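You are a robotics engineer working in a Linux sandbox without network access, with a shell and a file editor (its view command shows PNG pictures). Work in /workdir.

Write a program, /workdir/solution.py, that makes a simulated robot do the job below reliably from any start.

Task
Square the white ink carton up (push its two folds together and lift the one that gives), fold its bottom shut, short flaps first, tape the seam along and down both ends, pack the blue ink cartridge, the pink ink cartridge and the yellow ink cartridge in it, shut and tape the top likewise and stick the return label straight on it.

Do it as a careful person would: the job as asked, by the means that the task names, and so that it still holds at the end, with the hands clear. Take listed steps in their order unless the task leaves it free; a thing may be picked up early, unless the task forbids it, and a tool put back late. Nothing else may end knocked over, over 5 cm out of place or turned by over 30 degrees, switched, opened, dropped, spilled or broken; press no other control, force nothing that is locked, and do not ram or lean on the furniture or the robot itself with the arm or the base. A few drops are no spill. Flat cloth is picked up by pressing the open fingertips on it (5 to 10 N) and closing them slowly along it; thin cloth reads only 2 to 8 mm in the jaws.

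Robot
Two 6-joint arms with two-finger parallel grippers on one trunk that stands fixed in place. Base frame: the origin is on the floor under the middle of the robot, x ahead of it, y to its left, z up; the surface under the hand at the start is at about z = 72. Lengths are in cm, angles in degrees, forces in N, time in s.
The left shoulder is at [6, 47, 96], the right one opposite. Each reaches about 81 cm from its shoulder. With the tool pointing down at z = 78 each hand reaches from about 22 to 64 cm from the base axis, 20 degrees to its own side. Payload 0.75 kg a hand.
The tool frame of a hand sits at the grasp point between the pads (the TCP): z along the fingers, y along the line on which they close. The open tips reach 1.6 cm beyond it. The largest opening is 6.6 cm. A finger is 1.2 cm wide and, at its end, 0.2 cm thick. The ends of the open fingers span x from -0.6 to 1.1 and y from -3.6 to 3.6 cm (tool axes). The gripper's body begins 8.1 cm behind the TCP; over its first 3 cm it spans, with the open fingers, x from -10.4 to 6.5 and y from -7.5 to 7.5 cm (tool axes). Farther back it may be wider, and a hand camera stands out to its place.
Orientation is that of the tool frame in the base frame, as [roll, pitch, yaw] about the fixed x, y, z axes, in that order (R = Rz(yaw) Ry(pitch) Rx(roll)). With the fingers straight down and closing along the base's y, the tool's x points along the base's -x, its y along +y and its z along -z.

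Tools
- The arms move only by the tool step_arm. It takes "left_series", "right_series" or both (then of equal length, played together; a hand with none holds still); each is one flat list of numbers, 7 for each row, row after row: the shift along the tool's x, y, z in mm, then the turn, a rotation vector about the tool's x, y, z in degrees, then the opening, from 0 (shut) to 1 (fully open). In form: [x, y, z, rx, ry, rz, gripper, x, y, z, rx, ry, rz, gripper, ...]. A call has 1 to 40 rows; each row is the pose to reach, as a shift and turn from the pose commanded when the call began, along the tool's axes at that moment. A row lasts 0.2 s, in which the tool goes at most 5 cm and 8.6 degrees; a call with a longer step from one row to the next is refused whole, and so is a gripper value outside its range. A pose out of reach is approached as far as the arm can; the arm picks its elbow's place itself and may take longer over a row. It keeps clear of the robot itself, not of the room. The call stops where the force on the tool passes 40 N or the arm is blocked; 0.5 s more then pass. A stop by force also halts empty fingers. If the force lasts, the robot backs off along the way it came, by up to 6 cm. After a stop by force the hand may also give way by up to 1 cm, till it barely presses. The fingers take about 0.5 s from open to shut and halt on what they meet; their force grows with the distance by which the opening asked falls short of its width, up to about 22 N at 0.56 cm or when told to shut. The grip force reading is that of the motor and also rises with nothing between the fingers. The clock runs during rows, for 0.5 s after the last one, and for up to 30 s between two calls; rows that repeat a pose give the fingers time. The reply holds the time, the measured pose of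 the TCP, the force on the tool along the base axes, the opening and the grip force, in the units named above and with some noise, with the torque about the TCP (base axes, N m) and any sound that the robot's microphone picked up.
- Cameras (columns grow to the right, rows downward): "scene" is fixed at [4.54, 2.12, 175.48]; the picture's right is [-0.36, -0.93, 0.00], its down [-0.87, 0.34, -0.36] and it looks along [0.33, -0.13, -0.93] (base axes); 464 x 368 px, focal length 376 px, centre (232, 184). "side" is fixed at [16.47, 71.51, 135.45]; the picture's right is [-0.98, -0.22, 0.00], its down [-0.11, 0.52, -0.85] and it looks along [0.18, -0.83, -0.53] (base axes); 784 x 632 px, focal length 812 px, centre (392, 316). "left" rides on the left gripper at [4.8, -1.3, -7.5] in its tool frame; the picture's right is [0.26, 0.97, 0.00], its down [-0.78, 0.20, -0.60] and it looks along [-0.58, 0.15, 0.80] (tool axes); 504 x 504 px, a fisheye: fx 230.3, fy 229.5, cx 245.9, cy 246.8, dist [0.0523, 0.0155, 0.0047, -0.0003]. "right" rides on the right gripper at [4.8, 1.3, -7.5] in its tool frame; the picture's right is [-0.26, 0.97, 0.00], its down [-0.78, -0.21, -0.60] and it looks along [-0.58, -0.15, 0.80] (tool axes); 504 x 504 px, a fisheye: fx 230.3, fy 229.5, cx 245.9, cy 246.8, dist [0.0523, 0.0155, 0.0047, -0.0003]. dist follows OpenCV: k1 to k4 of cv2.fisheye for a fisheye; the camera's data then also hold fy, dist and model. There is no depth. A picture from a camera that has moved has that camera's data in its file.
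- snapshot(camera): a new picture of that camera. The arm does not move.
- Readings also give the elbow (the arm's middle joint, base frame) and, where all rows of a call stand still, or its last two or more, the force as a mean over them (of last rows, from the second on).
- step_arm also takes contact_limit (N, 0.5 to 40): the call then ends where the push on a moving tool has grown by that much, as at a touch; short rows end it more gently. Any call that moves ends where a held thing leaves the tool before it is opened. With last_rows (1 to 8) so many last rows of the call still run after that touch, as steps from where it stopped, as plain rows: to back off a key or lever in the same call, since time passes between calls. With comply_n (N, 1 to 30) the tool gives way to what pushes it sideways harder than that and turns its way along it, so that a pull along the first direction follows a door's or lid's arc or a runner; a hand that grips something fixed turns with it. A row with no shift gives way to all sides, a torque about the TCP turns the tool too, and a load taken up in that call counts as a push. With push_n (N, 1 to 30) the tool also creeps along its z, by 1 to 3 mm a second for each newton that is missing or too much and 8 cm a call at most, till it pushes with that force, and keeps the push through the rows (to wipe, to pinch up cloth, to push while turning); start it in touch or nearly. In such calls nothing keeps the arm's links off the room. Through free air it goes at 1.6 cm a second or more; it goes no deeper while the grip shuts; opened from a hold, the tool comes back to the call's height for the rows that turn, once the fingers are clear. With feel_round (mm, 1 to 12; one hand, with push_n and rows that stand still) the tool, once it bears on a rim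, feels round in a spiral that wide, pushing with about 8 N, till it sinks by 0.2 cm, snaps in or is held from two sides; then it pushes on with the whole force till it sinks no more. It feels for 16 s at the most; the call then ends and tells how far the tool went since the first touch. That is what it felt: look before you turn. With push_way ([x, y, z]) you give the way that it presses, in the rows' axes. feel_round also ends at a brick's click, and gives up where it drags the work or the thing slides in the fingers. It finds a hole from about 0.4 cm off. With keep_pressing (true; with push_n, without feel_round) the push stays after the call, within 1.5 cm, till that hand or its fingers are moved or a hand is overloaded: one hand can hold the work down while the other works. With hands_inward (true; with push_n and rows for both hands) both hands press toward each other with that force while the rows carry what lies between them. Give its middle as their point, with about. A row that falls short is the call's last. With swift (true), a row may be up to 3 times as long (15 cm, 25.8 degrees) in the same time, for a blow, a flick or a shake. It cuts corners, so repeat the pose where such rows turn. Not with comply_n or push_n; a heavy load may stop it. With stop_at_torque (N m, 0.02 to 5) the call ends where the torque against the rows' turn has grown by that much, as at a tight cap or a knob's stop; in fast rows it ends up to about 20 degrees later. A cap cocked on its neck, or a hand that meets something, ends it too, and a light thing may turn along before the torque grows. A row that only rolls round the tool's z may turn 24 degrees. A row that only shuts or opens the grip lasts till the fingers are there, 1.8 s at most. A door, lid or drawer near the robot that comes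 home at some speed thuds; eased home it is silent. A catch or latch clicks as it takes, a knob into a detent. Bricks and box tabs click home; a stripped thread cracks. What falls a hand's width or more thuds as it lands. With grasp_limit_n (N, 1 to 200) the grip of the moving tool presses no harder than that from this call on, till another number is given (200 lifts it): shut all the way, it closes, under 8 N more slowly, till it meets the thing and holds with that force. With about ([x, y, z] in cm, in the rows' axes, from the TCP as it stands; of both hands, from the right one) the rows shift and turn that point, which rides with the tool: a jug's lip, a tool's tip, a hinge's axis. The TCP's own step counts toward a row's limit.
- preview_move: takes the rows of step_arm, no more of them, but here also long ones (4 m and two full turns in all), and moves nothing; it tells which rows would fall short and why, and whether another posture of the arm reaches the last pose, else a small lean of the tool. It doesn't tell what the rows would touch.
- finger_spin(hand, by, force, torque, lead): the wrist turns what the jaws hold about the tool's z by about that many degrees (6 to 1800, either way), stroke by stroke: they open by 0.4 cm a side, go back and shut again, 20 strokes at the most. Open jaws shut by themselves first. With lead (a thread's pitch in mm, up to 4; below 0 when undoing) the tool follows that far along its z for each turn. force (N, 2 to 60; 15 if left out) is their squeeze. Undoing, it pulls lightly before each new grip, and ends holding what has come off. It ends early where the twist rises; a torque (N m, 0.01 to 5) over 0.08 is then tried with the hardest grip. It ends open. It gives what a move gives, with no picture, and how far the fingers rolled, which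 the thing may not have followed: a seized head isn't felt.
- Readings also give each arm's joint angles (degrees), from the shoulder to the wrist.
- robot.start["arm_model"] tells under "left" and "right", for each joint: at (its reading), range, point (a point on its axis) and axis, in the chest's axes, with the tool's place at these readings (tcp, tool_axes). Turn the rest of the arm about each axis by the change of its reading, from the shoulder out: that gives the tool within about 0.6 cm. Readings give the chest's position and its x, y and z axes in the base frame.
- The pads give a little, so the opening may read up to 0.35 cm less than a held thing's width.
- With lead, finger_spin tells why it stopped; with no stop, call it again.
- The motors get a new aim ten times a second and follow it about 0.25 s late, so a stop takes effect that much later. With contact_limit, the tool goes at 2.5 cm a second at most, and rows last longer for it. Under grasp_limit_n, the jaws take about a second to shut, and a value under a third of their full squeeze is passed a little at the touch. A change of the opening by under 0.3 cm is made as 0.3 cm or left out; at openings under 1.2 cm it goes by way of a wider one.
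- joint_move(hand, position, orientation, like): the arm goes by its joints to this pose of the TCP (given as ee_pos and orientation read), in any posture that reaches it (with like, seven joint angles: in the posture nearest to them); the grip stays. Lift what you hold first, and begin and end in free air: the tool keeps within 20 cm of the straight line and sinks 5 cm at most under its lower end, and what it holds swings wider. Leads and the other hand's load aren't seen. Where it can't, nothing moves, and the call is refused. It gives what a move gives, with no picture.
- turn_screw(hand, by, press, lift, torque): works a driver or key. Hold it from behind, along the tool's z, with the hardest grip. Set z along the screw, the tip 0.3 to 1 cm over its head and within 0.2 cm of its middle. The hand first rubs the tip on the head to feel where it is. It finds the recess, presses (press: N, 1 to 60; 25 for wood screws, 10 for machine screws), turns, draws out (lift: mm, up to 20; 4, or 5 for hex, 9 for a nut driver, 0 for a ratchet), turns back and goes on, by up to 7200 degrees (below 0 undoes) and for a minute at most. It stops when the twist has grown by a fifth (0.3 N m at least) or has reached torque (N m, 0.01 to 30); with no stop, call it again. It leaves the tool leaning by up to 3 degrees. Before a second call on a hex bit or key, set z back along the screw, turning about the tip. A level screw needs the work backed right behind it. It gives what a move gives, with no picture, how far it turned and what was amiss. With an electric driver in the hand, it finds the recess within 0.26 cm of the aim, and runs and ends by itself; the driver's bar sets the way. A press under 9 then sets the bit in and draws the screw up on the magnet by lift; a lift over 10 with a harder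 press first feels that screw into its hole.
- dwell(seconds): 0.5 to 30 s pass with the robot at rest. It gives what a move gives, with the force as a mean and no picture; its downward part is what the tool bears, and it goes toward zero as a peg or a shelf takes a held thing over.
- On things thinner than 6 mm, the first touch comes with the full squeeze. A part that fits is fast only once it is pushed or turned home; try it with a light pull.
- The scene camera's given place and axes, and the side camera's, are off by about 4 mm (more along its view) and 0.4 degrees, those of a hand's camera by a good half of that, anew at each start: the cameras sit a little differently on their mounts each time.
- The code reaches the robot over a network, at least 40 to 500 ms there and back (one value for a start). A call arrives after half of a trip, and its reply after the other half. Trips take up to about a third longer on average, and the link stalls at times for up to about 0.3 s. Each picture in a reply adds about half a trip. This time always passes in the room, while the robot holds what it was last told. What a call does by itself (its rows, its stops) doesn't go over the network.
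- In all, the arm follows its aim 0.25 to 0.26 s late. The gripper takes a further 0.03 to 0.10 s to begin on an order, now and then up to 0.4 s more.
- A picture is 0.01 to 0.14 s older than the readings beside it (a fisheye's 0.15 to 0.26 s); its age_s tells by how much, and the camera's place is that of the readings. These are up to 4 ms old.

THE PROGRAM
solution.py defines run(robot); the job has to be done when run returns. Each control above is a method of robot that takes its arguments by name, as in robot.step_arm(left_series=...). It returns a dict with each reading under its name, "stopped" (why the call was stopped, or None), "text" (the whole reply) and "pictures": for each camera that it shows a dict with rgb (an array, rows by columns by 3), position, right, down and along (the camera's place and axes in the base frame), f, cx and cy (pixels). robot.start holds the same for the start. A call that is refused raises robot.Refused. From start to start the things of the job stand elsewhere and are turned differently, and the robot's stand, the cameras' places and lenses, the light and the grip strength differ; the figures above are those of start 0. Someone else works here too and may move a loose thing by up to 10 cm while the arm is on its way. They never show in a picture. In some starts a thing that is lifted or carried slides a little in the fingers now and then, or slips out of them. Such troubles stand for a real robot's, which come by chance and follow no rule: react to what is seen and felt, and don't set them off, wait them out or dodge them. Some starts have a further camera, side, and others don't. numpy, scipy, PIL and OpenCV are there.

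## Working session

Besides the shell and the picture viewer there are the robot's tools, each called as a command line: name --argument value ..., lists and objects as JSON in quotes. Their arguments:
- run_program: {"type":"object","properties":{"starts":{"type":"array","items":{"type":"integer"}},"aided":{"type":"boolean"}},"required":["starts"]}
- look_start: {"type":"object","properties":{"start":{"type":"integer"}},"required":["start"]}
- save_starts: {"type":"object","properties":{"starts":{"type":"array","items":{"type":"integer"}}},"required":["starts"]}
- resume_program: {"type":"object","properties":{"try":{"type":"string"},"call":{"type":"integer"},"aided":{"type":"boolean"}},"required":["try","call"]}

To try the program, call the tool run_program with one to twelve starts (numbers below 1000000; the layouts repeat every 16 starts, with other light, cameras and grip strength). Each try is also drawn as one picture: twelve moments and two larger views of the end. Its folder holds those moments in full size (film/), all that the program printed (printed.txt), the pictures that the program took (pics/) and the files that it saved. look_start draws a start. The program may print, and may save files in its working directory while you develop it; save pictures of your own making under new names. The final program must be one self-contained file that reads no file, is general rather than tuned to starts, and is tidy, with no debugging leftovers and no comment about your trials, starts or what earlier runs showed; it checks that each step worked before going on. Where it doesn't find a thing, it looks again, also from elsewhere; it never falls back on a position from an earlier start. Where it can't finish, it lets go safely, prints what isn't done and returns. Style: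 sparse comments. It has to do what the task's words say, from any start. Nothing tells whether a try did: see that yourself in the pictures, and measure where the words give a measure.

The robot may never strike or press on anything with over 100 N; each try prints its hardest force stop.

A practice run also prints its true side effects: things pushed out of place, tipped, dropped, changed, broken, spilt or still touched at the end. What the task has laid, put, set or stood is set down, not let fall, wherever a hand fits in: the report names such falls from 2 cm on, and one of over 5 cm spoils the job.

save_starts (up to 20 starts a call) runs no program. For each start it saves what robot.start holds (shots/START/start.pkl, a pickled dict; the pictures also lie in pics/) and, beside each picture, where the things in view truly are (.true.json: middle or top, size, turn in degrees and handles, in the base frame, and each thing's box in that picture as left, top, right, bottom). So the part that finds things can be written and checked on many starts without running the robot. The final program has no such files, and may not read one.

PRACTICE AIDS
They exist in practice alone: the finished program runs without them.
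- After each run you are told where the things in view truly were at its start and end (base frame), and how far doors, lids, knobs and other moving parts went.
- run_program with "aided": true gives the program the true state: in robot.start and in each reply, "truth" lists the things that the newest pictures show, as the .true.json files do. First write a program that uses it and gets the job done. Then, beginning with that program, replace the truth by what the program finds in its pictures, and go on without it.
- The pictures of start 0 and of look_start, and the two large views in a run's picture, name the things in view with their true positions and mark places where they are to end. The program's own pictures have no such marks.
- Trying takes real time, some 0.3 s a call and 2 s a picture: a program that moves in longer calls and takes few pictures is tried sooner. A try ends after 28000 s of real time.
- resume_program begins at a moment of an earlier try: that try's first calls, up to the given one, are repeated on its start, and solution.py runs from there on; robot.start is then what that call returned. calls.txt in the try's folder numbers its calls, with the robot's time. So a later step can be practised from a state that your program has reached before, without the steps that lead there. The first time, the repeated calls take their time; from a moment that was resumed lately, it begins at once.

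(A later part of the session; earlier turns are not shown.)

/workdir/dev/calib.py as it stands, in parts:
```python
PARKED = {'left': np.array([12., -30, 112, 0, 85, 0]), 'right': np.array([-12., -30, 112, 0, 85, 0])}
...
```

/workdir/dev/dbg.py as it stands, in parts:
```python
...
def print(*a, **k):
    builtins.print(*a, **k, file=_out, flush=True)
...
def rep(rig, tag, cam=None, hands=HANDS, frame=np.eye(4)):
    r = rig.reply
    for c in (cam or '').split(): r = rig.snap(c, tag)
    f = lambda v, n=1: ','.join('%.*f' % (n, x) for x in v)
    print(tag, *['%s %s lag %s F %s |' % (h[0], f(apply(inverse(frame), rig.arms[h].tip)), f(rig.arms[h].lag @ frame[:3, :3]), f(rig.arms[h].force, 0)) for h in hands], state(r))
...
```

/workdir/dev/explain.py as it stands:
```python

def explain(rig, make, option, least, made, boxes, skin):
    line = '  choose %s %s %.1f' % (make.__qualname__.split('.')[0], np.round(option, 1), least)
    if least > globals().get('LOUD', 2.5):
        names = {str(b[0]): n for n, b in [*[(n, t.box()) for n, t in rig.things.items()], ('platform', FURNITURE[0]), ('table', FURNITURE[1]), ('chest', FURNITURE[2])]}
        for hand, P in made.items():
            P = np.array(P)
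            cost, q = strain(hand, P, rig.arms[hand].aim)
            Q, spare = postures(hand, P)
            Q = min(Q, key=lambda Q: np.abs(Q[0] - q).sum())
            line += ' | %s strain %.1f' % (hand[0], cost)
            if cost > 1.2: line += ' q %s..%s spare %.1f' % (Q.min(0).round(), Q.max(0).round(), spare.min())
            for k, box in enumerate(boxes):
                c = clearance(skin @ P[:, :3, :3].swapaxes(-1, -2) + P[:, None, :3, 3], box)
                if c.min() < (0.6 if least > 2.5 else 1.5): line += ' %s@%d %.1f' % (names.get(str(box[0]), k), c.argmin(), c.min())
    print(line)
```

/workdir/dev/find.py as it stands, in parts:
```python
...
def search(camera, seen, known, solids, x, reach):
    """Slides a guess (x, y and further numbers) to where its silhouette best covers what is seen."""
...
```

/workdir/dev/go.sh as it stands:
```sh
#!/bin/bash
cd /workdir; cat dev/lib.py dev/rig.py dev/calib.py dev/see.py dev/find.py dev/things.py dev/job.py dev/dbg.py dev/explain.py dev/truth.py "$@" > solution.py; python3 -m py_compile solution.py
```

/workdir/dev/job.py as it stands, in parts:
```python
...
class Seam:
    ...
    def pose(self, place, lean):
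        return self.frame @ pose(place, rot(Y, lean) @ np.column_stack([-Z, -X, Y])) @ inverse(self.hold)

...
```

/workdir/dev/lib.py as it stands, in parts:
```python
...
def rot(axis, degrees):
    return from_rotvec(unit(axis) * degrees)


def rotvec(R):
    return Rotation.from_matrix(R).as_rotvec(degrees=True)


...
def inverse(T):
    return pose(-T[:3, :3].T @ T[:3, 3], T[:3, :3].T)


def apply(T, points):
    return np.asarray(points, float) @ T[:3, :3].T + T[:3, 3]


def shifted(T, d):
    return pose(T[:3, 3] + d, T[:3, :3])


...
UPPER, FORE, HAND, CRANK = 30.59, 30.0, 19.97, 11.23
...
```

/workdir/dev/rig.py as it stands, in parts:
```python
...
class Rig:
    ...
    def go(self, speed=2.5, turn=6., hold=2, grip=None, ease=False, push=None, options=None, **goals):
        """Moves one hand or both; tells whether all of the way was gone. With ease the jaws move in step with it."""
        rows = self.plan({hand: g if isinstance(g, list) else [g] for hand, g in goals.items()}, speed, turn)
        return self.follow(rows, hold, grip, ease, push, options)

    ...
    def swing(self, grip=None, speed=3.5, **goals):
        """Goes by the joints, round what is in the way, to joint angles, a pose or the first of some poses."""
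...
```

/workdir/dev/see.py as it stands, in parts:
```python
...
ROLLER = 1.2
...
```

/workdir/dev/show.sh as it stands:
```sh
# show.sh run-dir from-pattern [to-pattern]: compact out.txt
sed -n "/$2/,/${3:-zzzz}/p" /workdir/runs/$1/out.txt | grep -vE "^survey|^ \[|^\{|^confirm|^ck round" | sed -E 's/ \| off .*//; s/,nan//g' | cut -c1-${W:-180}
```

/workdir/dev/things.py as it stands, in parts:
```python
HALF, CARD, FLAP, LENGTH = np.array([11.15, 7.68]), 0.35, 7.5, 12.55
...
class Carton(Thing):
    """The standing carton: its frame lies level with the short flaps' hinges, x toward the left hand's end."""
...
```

```bash
cd /workdir; cat runs/083_start0/out.txt | sed -E 's/ (18|19)\.[0-9],[0-9.]+ 0\.[0-9]+//; s/ lag [^ ]+//' | cut -c1-260 | head -70
```

```text
 237 -13.1,-5.2,-22.0 p0,0 at -13.0,-0.2,-5.8 ang -23,1,-0 fit 47,-0,0 o2.19 F 2,2,-5
 239 -13.1,-5.2,-22.0 p0,0 at -13.0,0.2,-5.4 ang -23,1,-0 fit 47,-0,0 o2.19 F 1,1,-5
   dt 2.7 {}
 241 -12.5,-5.2,-22.0 p2,0 at -12.6,0.1,-6.4 ang -22,0,0 fit 47,-1,0 o2.19 F -10,-8,-4
   dt 2.7 {}
 243 -12.5,-3.8,-22.0 p2,0 at -12.7,0.2,-4.5 ang -18,0,-1 fit 47,-3,-0 o2.21 F -11,-8,-3
   dt 2.5 {}
 245 -12.5,-2.4,-22.0 p3,0 at -12.7,0.2,-2.3 ang -18,0,-1 fit 46,-6,-1 o2.30 F -10,-7,-2
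   dt 2.3 {}
 247 -12.5,-1.0,-22.0 p3,0 at -10.8,1.7,0.9 ang -23,5,-6 fit 40,-7,-7 o2.30 F 3,3,-3 rip
   dt 2.7 {}
 249 -13.3,-0.4,-22.0 p0,0 at -10.5,2.1,1.1 ang -33,10,8 fit 30,1,-0 o2.19 F -8,-6,2
   dt 3.4 {}
 251 -13.0,2.0,-15.0 p0,0 at -13.5,0.7,0.7 ang -14,2,-0 fit 29,1,-0 o2.19 F -7,-8,-2
   dt 5.1 {}
 253 -10.6,2.0,5.0 p0,0 at -11.0,-0.2,2.7 ang 8,0,-0 fit 29,-1,-1 o2.19 F -4,-7,-2
   dt 2.9 {}
 255 -10.6,1.2,5.0 p-0,-3 at -10.8,-1.0,1.0 ang 7,-4,1 fit 32,-3,-0 o2.19 F -3,-5,-3
 257 0.0,0.0,0.0 p0,0 at -10.7,-0.9,0.9 ang 7,-3,1 fit 32,-2,-0 o2.19 F -3,-5,-3
   dt 2.5 {}
 259 -7.6,1.2,5.0 p-0,-3 at -7.9,-0.2,0.8 ang 6,-1,1 fit 32,-3,-0 o2.19 F -1,0,-0 rip
   dt 2.9 {'keep_pressing': True}
 261 -4.6,1.2,8.0 p-0,-4 at -4.6,-0.4,0.8 ang 8,-0,-0 fit 32,-3,-0 o2.19 F -4,-6,4 rip
 263 0.0,0.0,0.0 p0,0 at -4.6,-0.3,0.8 ang 8,-0,-0 fit 32,-2,-0 o2.19 F -3,-6,2
   dt 2.2 {}
 265 -2.6,1.2,8.0 p-0,-6 at -2.7,-0.1,0.8 ang 8,-0,-0 fit 32,-3,-0 o2.19 F -2,-6,4 rip
   dt 2.3 {}
 267 -2.6,2.5,8.0 p0,0 at -2.3,1.0,0.9 ang 8,2,-0 fit 32,-2,-0 o2.19 F 1,1,-9
[42, -9, 143] 47 56 None
[42, -9, 143] 47 62 None
[42, -9, 143] 38 56 None
[42, -9, 143] 38 62 None
[42, -12, 135] 47 56 None
[42, -12, 135] 47 62 None
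[42, -12, 135] 38 56 None
[42, -12, 135] 38 62 None
[44, -14, 128] 47 56 None
[44, -14, 128] 47 62 None
[44, -14, 128] 38 56 None
[44, -14, 128] 38 62 None
```

```bash
cd /workdir; cat > dev/e57.py <<'E'
def run(robot):
    rig = Rig(robot)
    rig.go(**PARKED, speed=4, hold=1)
    seam = object.__new__(Seam)
    arm, end = rig.right, HALF[0] + CARD / 2 + ROLLER
    for place in ([42, -9, 143], [39, -11, 141], [42, -13, 133]):
        seam.frame = shifted(Carton('up', *place).frame, 0.52 * Z)
        for d in (47, 35):
            seam.hold = pose([0.35, 0, 0.5], rot(Y, -d) @ rot(X, 180)) @ pose([18.7, -3.25, 1.45])
            rig.swing(right=[seam.pose([end, 0, z], 58) for z in (8, 0, -5)])
            for lean in (58, 64):
                zs = (8, 4, 2, 0, -2, -4, -5, -6, -7, -8, -9, -10, -12, -14, -16, -18)
                path = [seam.pose([end, 0, z], lean) for z in zs]
                rows = [inverse(arm.sent) @ T for T in path]
                r = robot.preview_move(right_series=[float(v) for D in rows for v in (*D[:3, 3] * 10, *rotvec(D[:3, :3]), 0)])
                m = re.search(r'\(row (\d+): ([^;]*)', r['text'])
                print(place, d, lean, m and (zs[int(m[1]) - 1], m[2], apply(path[int(m[1]) - 1], [0, 0, -HAND]).round(1)) or r['text'][:200])
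    rig.go(right=seam.pose([end, 0, -5], 62))
    rep(rig, 'low', 'scene')
    print(apply(arm.at, [0, 0, -HAND]), arm.q)
E
bash dev/go.sh dev/e57.py
```

```text
(no output)
```

run_program --starts '[1]'

```text
start 1: the program ran to its end; ended at 32 s after 21 calls; force stops 0; side effects: none; picture: runs/084_start1/film.png
truly, at the start (base frame, cm): blue ink cartridge middle [34.6, -33.9, 74.6], turned -19.0 degrees; white ink carton inside top [35.4, 3.7, 79.8], turned -88.0 degrees; pink ink cartridge middle [41.3, -33.9, 74.6], turned 9.0 degrees; yellow ink cartridge middle [54.3, -31.0, 74.6], turned 166.0 degrees; return label middle [67.1, 24.5, 79.5], turned -88.0 degrees; white ink carton left bottom flap middle [31.3, 7.1, 72.8], turned to 0.0 degrees (shut 90.0, open 0.0); white ink carton left wall middle [39.8, 7.3, 72.8], turned to 2.0 degrees (shut 90.0, open 0.0); white ink carton front bottom flap middle [31.0, 3.6, 72.2], turned to 0.0 degrees (shut 90.0, open 0.0); white ink carton left top flap middle [48.3, 7.5, 72.8], turned to 0.0 degrees (shut 90.0, open 0.0); white ink carton back bottom flap middle [31.4, -11.4, 73.1], turned to 0.0 degrees (shut 90.0, open 0.0); white ink carton back wall middle [40.3, -11.2, 73.1], turned to 178.0 degrees (shut 90.0, open 0.0); white ink carton front top flap middle [48.7, 4.0, 72.2], turned to 0.0 degrees (shut 90.0, open 0.0); white ink carton back top flap middle [49.2, -10.9, 73.1], turned to 0.0 degrees (shut 90.0, open 0.0)
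truly, at the end (base frame, cm): blue ink cartridge middle [34.6, -33.9, 74.6], turned -19.0 degrees; white ink carton inside top [35.4, 3.7, 79.8], turned -88.0 degrees; pink ink cartridge middle [41.3, -33.9, 74.6], turned 9.0 degrees; yellow ink cartridge middle [54.3, -31.0, 74.6], turned 166.0 degrees; return label middle [67.1, 24.5, 79.5], turned -88.0 degrees; white ink carton left bottom flap middle [31.3, 7.1, 72.8], turned to 0.0 degrees (shut 90.0, open 0.0); white ink carton front bottom flap middle [31.0, 3.6, 72.2], turned to 0.0 degrees (shut 90.0, open 0.0); white ink carton left wall middle [39.8, 7.3, 72.8], turned to 2.0 degrees (shut 90.0, open 0.0); white ink carton back bottom flap middle [31.4, -11.4, 73.1], turned to 0.0 degrees (shut 90.0, open 0.0); white ink carton left top flap middle [48.3, 7.5, 72.8], turned to 0.0 degrees (shut 90.0, open 0.0); white ink carton front top flap middle [48.7, 4.0, 72.2], turned to 0.0 degrees (shut 90.0, open 0.0); white ink carton back wall middle [40.3, -11.2, 73.1], turned to 178.0 degrees (shut 90.0, open 0.0); white ink carton back top flap middle [49.2, -10.9, 73.1], turned to 0.0 degrees (shut 90.0, open 0.0)
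truly, parts that move: white ink carton left bottom flap turns from 90 (shut) to 0 (open) degrees: 0 at the start, 0 to 0 on the way, 0 at the end; white ink carton left wall turns from 90 (shut) to 0 (open) degrees: 2 at the start, 2 to 2 on the way, 2 at the end; white ink carton front bottom flap turns from 90 (shut) to 0 (open) degrees: 0 at the start, 0 to 0 on the way, 0 at the end; white ink carton left top flap turns from 90 (shut) to 0 (open) degrees: 0 at the start, 0 to 0 on the way, 0 at the end; white ink carton back bottom flap turns from 90 (shut) to 0 (open) degrees: 0 at the start, 0 to 0 on the way, 0 at the end; white ink carton back wall turns from 90 (shut) to 0 (open) degrees: 178 at the start, 178 to 178 on the way, 178 at the end; white ink carton front top flap turns from 90 (shut) to 0 (open) degrees: 0 at the start, 0 to 0 on the way, 0 at the end; white ink carton back top flap turns from 90 (shut) to 0 (open) degrees: 0 at the start, 0 to 0 on the way, 0 at the end
```

```bash
cd /workdir; cat runs/084_start1/out.txt | cut -c1-220 | head -30
```

```text
[42, -9, 143] 47 58 (-9, "the arm would meet the robot's body", array([ 3. ,  5. , 94.2]))
[42, -9, 143] 47 64 (-7, "the arm would meet the robot's body", array([ 1.4,  6.2, 93.3]))
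[42, -9, 143] 35 58 (-8, "the arm would meet the robot's body", array([ 3.5,  1.1, 93.5]))
[42, -9, 143] 35 64 (-6, "the arm would meet the robot's body", array([ 2. ,  2.2, 92.9]))
[39, -11, 141] 47 58 (-9, "the arm would meet the robot's body", array([ 0.5,  4.4, 94.2]))
[39, -11, 141] 47 64 (-7, "the arm would meet the robot's body", array([-1. ,  5.6, 93.3]))
[39, -11, 141] 35 58 (-8, "the arm would meet the robot's body", array([ 0.8,  0.4, 93.5]))
[39, -11, 141] 35 64 (-6, "the arm would meet the robot's body", array([-0.6,  1.6, 92.9]))
[42, -13, 133] 47 58 (-9, "the arm would meet the robot's body", array([ 6.1,  7.6, 94.2]))
[42, -13, 133] 47 64 (-7, "the arm would meet the robot's body", array([ 4.7,  9.1, 93.3]))
[42, -13, 133] 35 58 (-8, "the arm would meet the robot's body", array([ 5.8,  3.6, 93.5]))
[42, -13, 133] 35 64 (-6, "the arm would meet the robot's body", array([ 4.5,  5. , 92.9]))
low l 29.8,52.2,107.8 lag 0.0,-0.1,0.2 F 1,-0,-1 | r 25.7,8.3,88.7 lag -0.4,-0.0,0.1 F -0,1,-0 | 
[ 5.25  4.66 94.51] [ 90.9  49.3  74.1 -82.4  73.2  54.1]
```

```bash
cd /workdir; j() { awk -v n="#$2" '$0==n{f=1;next} /^#/{f=0} f' runs/$1/replies.txt | grep -E "right_joint|right_force|right_ee_pos" | tr '\n' ' ' | sed 's/right_//g' | cut -c1-200; echo; }; for c in 227 229 233 235; do j 082_start9 $c; done; echo; j 078_start9 208; j 078_start9 210; echo; W=150 bash dev/show.sh 082_start7 "#### 3" "#### 4" | grep -vE "choose steer|steered" | sed -E 's/ (18|19)\.[0-9],[0-9.]+ 0\.[0-9]+//; s/ ang [^ ]+//; s/ snap//g' | head -64
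```

```text
ee_pos: [62.79, -22.74, 102.87] force: [-0.6, -3.4, -4.2] joint angles: [9.2, 47.9, 0.0, 34.7, 48.5, 83.5, -26.3] 

ee_pos: [63.13, -23.24, 99.1] force: [28.6, -0.6, -3.9] joint angles: [8.9, 47.1, 0.0, 43.0, 48.4, 78.1, -25.8] 

ee_pos: [64.28, -23.34, 99.53] force: [-10.6, -1.4, -7.6] joint angles: [9.5, 46.8, 0.0, 41.8, 45.4, 75.2, -20.9] 

ee_pos: [63.53, -23.1, 95.27] force: [-9.0, -1.6, -5.7] joint angles: [10.6, 46.6, 0.0, 48.5, 42.8, 71.3, -23.8] 



ee_pos: [63.33, -39.87, 94.63] force: [-7.6, -1.0, -4.8] joint angles: [5.7, 49.9, 0.0, 32.8, 3.9, 93.8, -130.7] 


#### 3 tape its bottom
find q0.92 carton 39.4,-7.4,132.0,87.3,82,64,94,51 err -0.2,-0.5,-0.0,-2.7
  bare 0.8372048
find q0.93 carton 41.9,-9.1,142.8,86.0,75,56,94,50 err -0.1,-0.7,-0.2,-4.0,1
  bare 0.8066403
273held l 38.1,-6.0,90.4 lag -0.1,-0.1,-0.2 F 3,-3,12 | r 30.0,-52.2,107.7 lag -0.2,0.1,0.3 F 1,0,1 |  C=[37.4, -14.5, 84.7]/-37/90 bb=88 bt=1 fb=87 f
  choose gun_path [ 6 10] 1.7
  choose gun_path [8 0] 1.5
  !! 280 ['stopped in row 13 (right hand): the held thing left the tool; the commanded pose is now the measured one']
ck gun 283 t 652 real 1239
Again: the gun is not in the hand.
find q0.92 carton 42.1,-9.2,142.9,85.8,75,57,94,57 err -0.0,-0.7,-0.1,-4.2,3
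  bare 0.8668718
292held l 38.2,-6.3,90.2 lag -0.1,0.2,-0.0 F 2,-3,11 | r 29.9,-52.4,108.1 lag -0.0,0.3,-0.0 F 1,0,-0 |  C=[37.5, -14.5, 84.7]/-37/90 bb=90 bt=1 fb=90 
  choose gun_path [0 0] 0.8
  choose gun_path [8 0] 1.5
ck gun 301 t 702 real 1332
 306 -13.1,-5.3,-30.0 p0,0 at -13.6,0.1,-6.2 lag 0.1,-0.0,0.5 fit 45,1,-3 o2.17 F -1,-1,-4
 308 -13.1,-5.3,-30.0 p0,0 at -13.0,-0.1,-5.3 lag -0.0,0.0,0.5 fit 45,1,-3 o2.17 F -5,-5,-2
 310 -12.5,-5.3,-30.0 p5,0 at -12.5,-0.0,-5.4 lag -1.0,0.0,0.2 fit 45,-1,-3 o2.17 F -6,-5,-3
 312 -12.5,-3.9,-30.0 p5,1 at -12.5,0.1,-5.0 lag -1.3,0.0,0.4 fit 45,-5,-4 o2.20 F 2,4,-6
 314 -12.5,-2.4,-30.0 p5,1 at -12.5,0.1,-2.7 lag -0.2,-0.1,0.4 fit 45,-6,-4 o2.20 F -11,-6,-0 rip
 316 -12.5,-1.0,-30.0 p5,1 at -12.5,0.0,-0.8 lag -0.0,-0.1,0.2 fit 45,-6,-4 o2.20 F -6,-2,-3 rip
316leg l 38.3,-6.2,90.1 lag -0.2,0.1,0.0 F 2,-2,13 | r 63.2,-22.0,103.7 lag 0.0,0.1,0.2 F 6,-2,-3 |  C=[37.5, -14.4, 84.7]/-37/90 bb=90 fb=90 lb=98 LW
  !! 319 ['stopped in row 7 (right hand): the arm was blocked; the commanded pose is now the measured one']
 320 -10.6,1.9,5.0 p0,0 at -12.5,0.8,-5.7 lag -0.1,0.0,0.0 fit 45,-6,-4 o2.20 F 8,7,-6
  !! 321 ['stopped in row 5 (right hand): the arm was blocked; the commanded pose is now the measured one']
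 322 -10.6,1.9,5.0 p0,0 at -12.5,1.7,-9.7 lag -0.0,0.0,0.0 fit 45,-6,-4 o2.20 F 7,8,-6
  !! 323 ['stopped in row 6 (right hand): the arm was blocked; the commanded pose is now the measured one']
 324 -10.6,1.9,5.0 p0,0 at -12.3,2.7,-13.3 lag -0.0,0.1,-0.1 fit 45,-5,-4 o2.20 F 8,8,-5
  !! 325 ['stopped in row 7 (right hand): the arm was blocked; the commanded pose is now the measured one']
 326 -10.6,1.2,5.0 p-0,-6 at -11.3,4.6,-16.3 lag -0.0,0.0,-0.0 fit 44,-2,-6 o2.17 F 6,8,-3
 329 -7.6,1.2,5.0 p1,-6 at -10.8,4.9,-1.7 lag 1.7,-1.0,1.8 fit 44,-6,-7 o2.20 F -6,-4,-3
 331 -4.6,1.2,8.2 p1,-6 at -7.5,5.9,-1.2 lag 1.9,-0.8,1.5 fit 40,-12,-12 o2.48 F -6,-3,-2
 333 -10.6,1.9,5.0 p0,0 at -5.3,1.0,3.8 lag 0.0,0.1,0.0 fit 32,-1,-6 o1.93 F -2,-1,-4
 335 -10.6,1.9,5.0 p0,0 at -12.3,0.1,0.9 lag 0.1,-0.1,0.6 fit 31,-6,-2 20.3,1.8 0.12 o1.93 F 1,0,-6
 337 -10.6,1.9,5.0 p0,0 at -9.0,0.6,2.8 lag -0.1,-0.0,0.1 fit 29,-1,-6 20.1,1.8 0.13 o1.93 F 2,2,-7
 339 -10.6,1.2,5.0 p-0,-8 at -10.6,1.1,0.0 lag -0.2,-0.7,2.2 fit 30,-2,-5 20.2,1.8 0.13 o1.93 F -1,-4,-4
 341 -7.6,1.2,5.0 p1,-8 at -10.0,-0.2,-1.7 lag 0.6,-0.8,1.7 fit 31,-6,-3 20.3,1.8 0.13 o1.93 F -1,-0,-4
 343 -4.6,1.2,8.2 p1,-8 at -3.5,5.2,0.6 lag 1.9,-0.8,1.8 fit 19,-2,-11 o2.17 F -6,-3,-3 rip
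ck beside 346 t 774 real 1529
 348 -4.6,1.2,8.2 p-0,-6 at -3.9,3.7,-2.9 lag -1.3,-2.3,3.0 fit 23,-4,5 o1.89 F -0,-2,-5
  !! 349 ["right hand out of reach, approached as far as the arm can: row 1 (row 1: the arm can't take that pose from this posture; short by 1.1 cm an
 350 -1.6,1.2,12.3 p1,-6 at -2.0,2.0,-2.8 lag -1.2,-2.3,3.1 fit 31,3,-7 o1.89 F -1,-1,-4
 352 1.4,1.2,16.4 p1,-6 at -0.9,2.7,-3.1 lag -0.4,-4.4,2.9 fit 36,-0,-5 20.2,2.4 0.10 o1.89 F -1,0,-4
 354 -4.6,1.9,8.2 p0,0 at -1.9,3.3,3.4 lag -1.1,-1.2,0.6 fit 26,4,-6 o1.89 F -0,-0,-5
 356 -4.6,1.9,8.2 p0,0 at -4.6,-1.0,1.3 lag -1.4,-1.1,1.3 fit 30,4,-7 o1.89 F -2,-6,-2
 358 -4.6,1.9,8.2 p0,0 at -5.2,-0.9,1.4 lag -1.4,-1.4,1.0 fit 34,2,-6 20.1,2.4 0.10 o1.89 F 0,1,-5
 360 -4.6,1.2,8.2 p-0,-8 at -6.2,0.3,-1.6 lag -1.6,-2.1,2.7 fit 32,-5,1 20.6,1.9 0.10 o1.89 F 0,2,-6
 362 -1.6,1.2,12.3 p1,-8 at 1.0,3.6,-1.2 lag -0.9,-2.1,2.4 fit 26,3,-7 o1.89 F -2,-6,-2
 364 1.4,1.2,16.4 p1,-8 at 0.6,1.1,-3.1 lag -1.9,-2.4,3.1 fit 35,-1,-5 20.2,2.4 0.10 o1.89 F -1,-2,-4
 366 -4.6,1.9,8.2 p0,0 at -4.2,0.3,1.6 lag -1.2,-1.3,0.9 fit 34,-0,-5 20.7,1.8 0.11 o1.89 F 1,3,-6
 368 -4.6,1.9,8.2 p0,0 at -4.7,-0.1,1.6 lag -1.0,-1.0,1.1 fit 34,-1,-4 20.8,1.8 0.10 o1.89 F -1,-7,-2
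 370 -4.6,1.2,8.2 p-0,-9 at -2.6,2.9,0.3 lag -1.2,-2.1,2.3 fit 29,4,-5 20.1,1.9 0.09 o1.89 F 0,1,-5
 372 -1.6,1.2,12.3 p1,-9 at -1.5,0.2,-3.1 lag -2.4,-2.3,3.4 fit 39,1,-5 20.2,2.5 0.10 o1.89 F -1,-2,-6
 374 1.4,1.2,16.4 p1,-9 at 1.4,1.2,-2.7 lag -1.5,-2.8,2.8 fit 40,-0,-5 20.3,2.4 0.10 o1.89 F -2,3,-6
 376 -4.6,1.9,8.2 p0,0 at -4.0,-0.4,2.1 lag -1.3,-1.2,0.9 fit 42,1,-5 20.1,2.5 0.10 o1.89 F -1,-0,-2
 378 -4.6,1.9,8.2 p0,0 at -2.7,1.3,3.0 lag -1.3,-1.2,0.7 fit 39,5,-7 o1.89 F 2,5,-8
 380 -4.6,1.9,8.2 p0,0 at -6.2,-1.1,0.4 lag -1.2,-1.0,1.3 fit 42,0,-5 20.3,2.5 0.10 o1.89 F -1,-1,-5
 382 -4.6,1.2,8.2 p-0,-10 at -5.2,-5.2,-1.8 lag -1.7,-2.3,3.5 fit 59,-4,1 o1.85 F -1,1,-5
 384 -1.6,1.2,12.3 p1,-10 at 0.8,-8.5,-2.6 lag -2.2,-2.1,3.1 fit 71,-1,-2 o1.85 F 0,6,-6
 386 1.4,1.2,16.4 p1,-10 at 0.4,-3.8,-3.6 lag -0.0,-1.8,2.2 fit 71,-0,0 o1.85 F -6,-0,-2
 388 -4.6,1.9,8.2 p0,0 at -3.7,-0.4,2.5 lag -1.2,-0.7,0.4 fit 71,-0,-2 o1.85 F -1,-5,0
 390 -4.6,1.9,8.2 p0,0 at -2.4,0.8,0.9 lag -1.2,-0.9,1.5 fit 69,5,0 o1.85 F -3,-13,2
```

```bash
cd /workdir; j() { awk -v n="#$2" '$0==n{f=1;next} /^#/{f=0} f' runs/$1/replies.txt | grep -E "time_s|right_joint|right_force|right_ee_pos|right_ft" | tr '\n' ' ' | sed 's/right_//g' | cut -c1-220; echo; }; for c in 302 303 305 313 315 319 321 323 325 327 328 330; do echo -n "$c "; j 082_start7 $c; done; for c in 277 279 280 281 282 283; do echo -n "$c "; j 082_start7 $c; done; grep -A22 "^#319" runs/082_start7/replies.txt | grep -vE "^left|^right|chest" | cut -c1-400 | head
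```

```text
302 
303 time_s: 709.6 ee_pos: [62.0, -21.66, 115.22] force: [-7.1, -1.6, -7.7] ft_torque: [0.07, -0.2, -0.06] joint angles: [15.1, 38.8, 0.0, 24.5, 30.1, 81.2, -15.3] 

305 time_s: 716.4 ee_pos: [63.94, -22.99, 99.81] force: [1.5, 0.4, -3.6] ft_torque: [-0.07, -0.1, -0.02] joint angles: [10.3, 41.2, 0.0, 52.0, 46.0, 66.9, -36.2] 

313 time_s: 724.7 ee_pos: [63.59, -22.62, 102.93] force: [12.9, -2.0, -0.5] ft_torque: [-0.55, -0.55, 0.16] joint angles: [9.2, 44.6, 0.0, 41.8, 50.0, 76.3, -26.9] 

315 time_s: 726.9 ee_pos: [63.63, -22.52, 104.86] force: [6.4, -1.8, -2.8] ft_torque: [-0.51, -0.62, 0.22] joint angles: [9.2, 45.8, 0.0, 36.0, 49.7, 79.4, -23.5] 

319 time_s: 729.2 ee_pos: [64.03, -21.98, 99.75] force: [-10.6, -0.8, -6.3] ft_torque: [-0.01, -0.22, -0.07] joint angles: [10.5, 49.2, 0.0, 36.9, 45.7, 77.9, -24.1] 

321 time_s: 730.9 ee_pos: [63.78, -22.23, 95.63] force: [-10.3, -2.1, -5.6] ft_torque: [-0.01, -0.25, -0.08] joint angles: [10.8, 49.3, 0.0, 43.5, 44.6, 74.1, -27.2] 

323 time_s: 732.7 ee_pos: [63.22, -22.36, 91.96] force: [-11.3, -1.7, -5.2] ft_torque: [-0.03, -0.28, -0.06] joint angles: [11.3, 49.3, 0.0, 49.6, 43.5, 70.0, -30.5] 

325 time_s: 734.9 ee_pos: [61.83, -22.99, 88.61] force: [-9.8, -2.8, -3.2] ft_torque: [0.04, -0.33, -0.06] joint angles: [11.8, 46.8, 0.0, 59.5, 42.3, 63.6, -34.9] 

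327 time_s: 743.8 ee_pos: [50.84, -17.49, 106.35] force: [11.9, -0.2, -3.3] ft_torque: [-0.5, -0.69, 0.11] joint angles: [29.1, 8.8, 0.0, 88.8, 17.7, 40.9, -26.2] 

328 time_s: 746.3 ee_pos: [49.18, -16.41, 109.03] force: [6.9, -0.3, -3.2] ft_torque: [-0.7, -0.69, 0.09] joint angles: [32.9, 5.5, 0.0, 89.1, 10.1, 40.3, -20.3] 

330 time_s: 749.7 ee_pos: [45.55, -12.54, 109.43] force: [6.7, -1.0, -2.2] ft_torque: [-0.79, -0.38, 0.13] joint angles: [40.9, 4.0, 0.0, 90.6, 0.8, 38.9, -6.3] 

277 
279 time_s: 642.4 ee_pos: [44.52, -51.11, 74.33] force: [-2.8, 1.2, -0.4] ft_torque: [-0.08, -0.1, 0.07] joint angles: [-6.0, 30.9, 0.0, 113.6, -0.4, 33.1, -164.7] 

280 time_s: 646.2 ee_pos: [46.78, -52.3, 87.66] force: [-1.2, -0.2, -0.3] ft_torque: [0.03, -0.02, -0.05] joint angles: [-6.9, 17.3, 0.0, 103.3, -1.2, 57.4, -164.6] 

281 time_s: 647.5 ee_pos: [47.01, -52.5, 87.91] force: [-1.5, -1.1, -0.8] ft_torque: [0.03, 0.05, 0.05] joint angles: [-6.8, 17.2, 0.0, 102.8, -2.1, 57.5, -163.9] 

282 time_s: 648.7 ee_pos: [47.04, -52.49, 87.93] force: [-0.4, -1.1, -2.0] ft_torque: [0.02, 0.02, -0.02] joint angles: [-6.8, 17.2, 0.0, 102.8, -2.1, 57.5, -163.9] 

283 time_s: 652.0 ee_pos: [43.69, -52.14, 97.27] force: [1.5, -0.2, -0.8] ft_torque: [0.03, -0.09, -0.02] joint angles: [-6.8, 3.9, 0.0, 102.2, -2.0, 70.4, -164.0] 

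#319
time_s: 729.2
heard: snap
stops so far: 1
```

```bash
cd /workdir; for s in 0 3 12; do W=170 bash dev/show.sh 082_start$s "#### 4" | grep -vE "!!" | head -11 | sed -E 's/ lag [^ ]+//g'; done; grep -E "^ck" runs/082_start0/out.txt | tail -3
```

```text
#### 4 turn it over
find q0.94 carton 41.6,-8.2,142.9,87.8,90,90,90,90 err 0.3,-0.3,-0.1,-2.2
  choose flip [ 55  43  -7  -1 100] 2.3
350clamped l 40.4,4.2,84.7 F -3,11,1 | r 45.9,-18.3,84.7 F 4,-11,-1 |  C=[37.8, -12.5, 84.8]/-42/91 bb=90 bt=8 fb=90 lb=100 LW=88 rb=9
352up l 40.4,4.3,90.2 F -3,9,-1 | r 45.9,-18.1,90.7 F 5,-9,-1 |  C=[37.8, -12.4, 90.6]/-41/91 bb=90 fb=90 ft=-1 lb=100 LW=88 rb=92
356over l 42.3,4.3,80.3 F 1,13,-0 | r 44.9,-18.7,79.5 F 7,-15,-2 |  C=[50.5, -10.3, 79.5]/-118/88 bb=90 bt=7 fb=90 ft=-1 lb=99 LW=87 r
359down l 42.3,4.3,77.7 F 1,16,0 | r 44.9,-18.6,77.3 F -4,-20,1 |  C=[50.5, -10.3, 77.2]/-118/90 bb=90 bt=7 fb=90 lb=99 LW=87 rb=91
find q0.94 carton 43.5,-7.1,63.5,92.2,90,90,90,90 err -13.7,6.5,0.5,2.2
  choose flip [ 55  40  -4  -1 100] 126.2 | l strain 78.1 q [ -41.   15.   11. -136.   31.  -67.]..[-30.  78. 128. -47. 123. 163.] spare -20.3 leaflet@0 -0.1 label@13 0.5
371clamped l 40.1,7.6,86.3 F 8,-4,-3 | r 34.1,-15.3,86.7 F -4,-2,2 |  C=[50.6, -10.1, 77.2]/-115/90 bb=90 bt=7 ft=-1 lb=97 LW=87 rb=91
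373up l 40.0,7.5,86.7 F 7,-2,-3 | r 34.1,-15.3,86.6 F -2,-2,-1 |  C=[50.7, -10.1, 77.2]/-115/90 bb=90 bt=7 ft=-1 lb=97 LW=87 rb=91
#### 4 turn it over
find q0.93 carton 42.2,-8.6,147.0,87.6,90,90,90,90 err 0.2,-0.5,0.0,-2.4
  choose flip [55 40 -4 -1 90] 1.4
408clamped l 39.4,7.2,84.8 F -3,12,0 | r 41.0,-16.0,84.7 F 5,-12,0 |  C=[34.1, -8.7, 84.8]/-51/91 bb=90 fb=90 lb=97 LW=87 rb=92
410up l 39.6,7.3,90.3 F -5,12,-3 | r 41.0,-15.9,90.3 F 1,-12,-2 |  C=[34.1, -8.5, 90.2]/-51/90 bb=90 fb=90 lb=97 LW=87 rb=92
414over l 41.8,7.7,80.0 F 2,17,0 | r 39.8,-15.5,79.4 F -1,-16,-1 |  C=[47.0, -8.2, 79.2]/-130/88 bb=90 bt=8 lb=97 LW=87 rb=91
417down l 41.9,7.7,77.5 F 3,19,0 | r 39.7,-15.3,77.4 F -5,-19,5 |  C=[47.0, -8.1, 77.2]/-130/90 bb=90 bt=8 fb=90 lb=97 LW=87 rb=91
find q0.91 carton 40.5,-3.7,53.2,92.6,90,90,90,90 err -12.5,8.4,-0.8,2.6
  choose flip [55 40 -4 -1 90] 140.8 | l strain 81.6 q [ -35.   20.   11. -116.   37.  -66.]..[-26.  78. 118. -43. 129. 149.] spare -20.7 leaflet@0 -0.1 | r strain 20.4 q
428clamped l 39.5,9.5,83.7 F 6,-2,-3 | r 35.1,-14.8,86.4 F -0,0,-2 |  C=[50.0, -8.0, 77.2]/-119/90 bb=90 bt=8 lb=96 lt=2 LW=87 rb=91 rt
430up l 39.6,9.4,84.4 F 6,-3,-3 | r 35.1,-14.9,86.3 F 1,3,-3 |  C=[50.0, -8.0, 77.2]/-119/90 bb=90 bt=8 lb=95 lt=2 LW=87 rb=91 rt=2
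#### 4 turn it over
find q0.95 carton 41.7,-8.3,142.3,87.3,90,90,90,90 err 0.7,-0.5,-0.7,-2.7
  choose flip [ 55  40  -7   1 100] 2.2
313clamped l 37.4,4.0,85.0 F -4,10,0 | r 42.7,-18.4,84.7 F 4,-12,-0 |  C=[34.2, -12.5, 84.6]/-42/90 bb=90 fb=90 lb=90 LW=87 rb=90
315up l 37.2,4.2,90.3 F -4,9,-2 | r 42.4,-18.2,90.2 F 6,-8,-3 |  C=[33.9, -12.3, 90.1]/-43/91 bb=90 fb=90 lb=90 LW=87 rb=90
319over l 40.1,4.7,81.1 F 1,21,0 | r 41.3,-18.1,80.0 F -7,-20,-2 |  C=[46.9, -10.5, 81.1]/-123/91 bb=90 fb=90 lb=90 LW=87 rb=90
322down l 40.2,4.6,78.5 F 1,22,1 | r 41.4,-18.2,77.5 F -2,-21,-1 |  C=[47.1, -10.6, 78.5]/-124/91 bb=90 fb=90 lb=90 LW=87 rb=90
find q0.91 carton 40.2,-6.7,63.0,92.5,90,90,90,90 err -13.6,6.3,-1.0,2.5
  choose flip [ 55  40  -4  -1 100] 126.1 | l strain 68.9 q [ -41.   15.   11. -136.   31.  -67.]..[-30.  78. 128. -48. 122. 163.] spare -17.4 leaflet@0 -0.1 | r strain 2
335clamped l 39.6,7.7,85.7 F 10,-6,-3 | r 30.3,-18.0,86.4 F 0,7,0 |  C=[46.9, -9.7, 77.2]/-117/90 bb=90 lb=90 LW=87 rb=90
337up l 39.0,7.6,87.4 F 7,-4,-3 | r 32.8,-18.9,87.6 F 1,3,-5 |  C=[46.9, -9.7, 77.2]/-117/90 bb=90 lb=90 LW=87 rb=90
ck round 363 t 845 real 1767
ck round 382 t 886 real 1838
ck round 403 t 929 real 1912
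```

```bash
cd /workdir; ls; wc -l dev/*.py | tail -80 | grep -v ' dev/e[0-9]' | head -30; ls runs | tail -20
```

```text
__pycache__
dev
pics
runs
shots
solution.py
start0
v
    87 dev/env.py
    16 dev/explain.py
   123 dev/find.py
    88 dev/find0.py
     7 dev/ik.py
   769 dev/job.py
   644 dev/job_073.py
   700 dev/job_077.py
   741 dev/job_078.py
   745 dev/job_081.py
   611 dev/job_mid.py
   372 dev/job_old.py
   170 dev/lib.py
    21 dev/ov.py
   362 dev/rig.py
   159 dev/rig0.py
   292 dev/rig1.py
   336 dev/rig_073.py
    83 dev/see.py
    15 dev/sheet.py
   256 dev/things.py
    30 dev/truth.py
    19 dev/view.py
  8552 total
077_start0
077_start2
077_start5
077_start9
078_start0
078_start2
078_start9
079_start0
080_start0
081_start0
082_start0
082_start1
082_start10
082_start12
082_start3
082_start6
082_start7
082_start9
083_start0
084_start1
```

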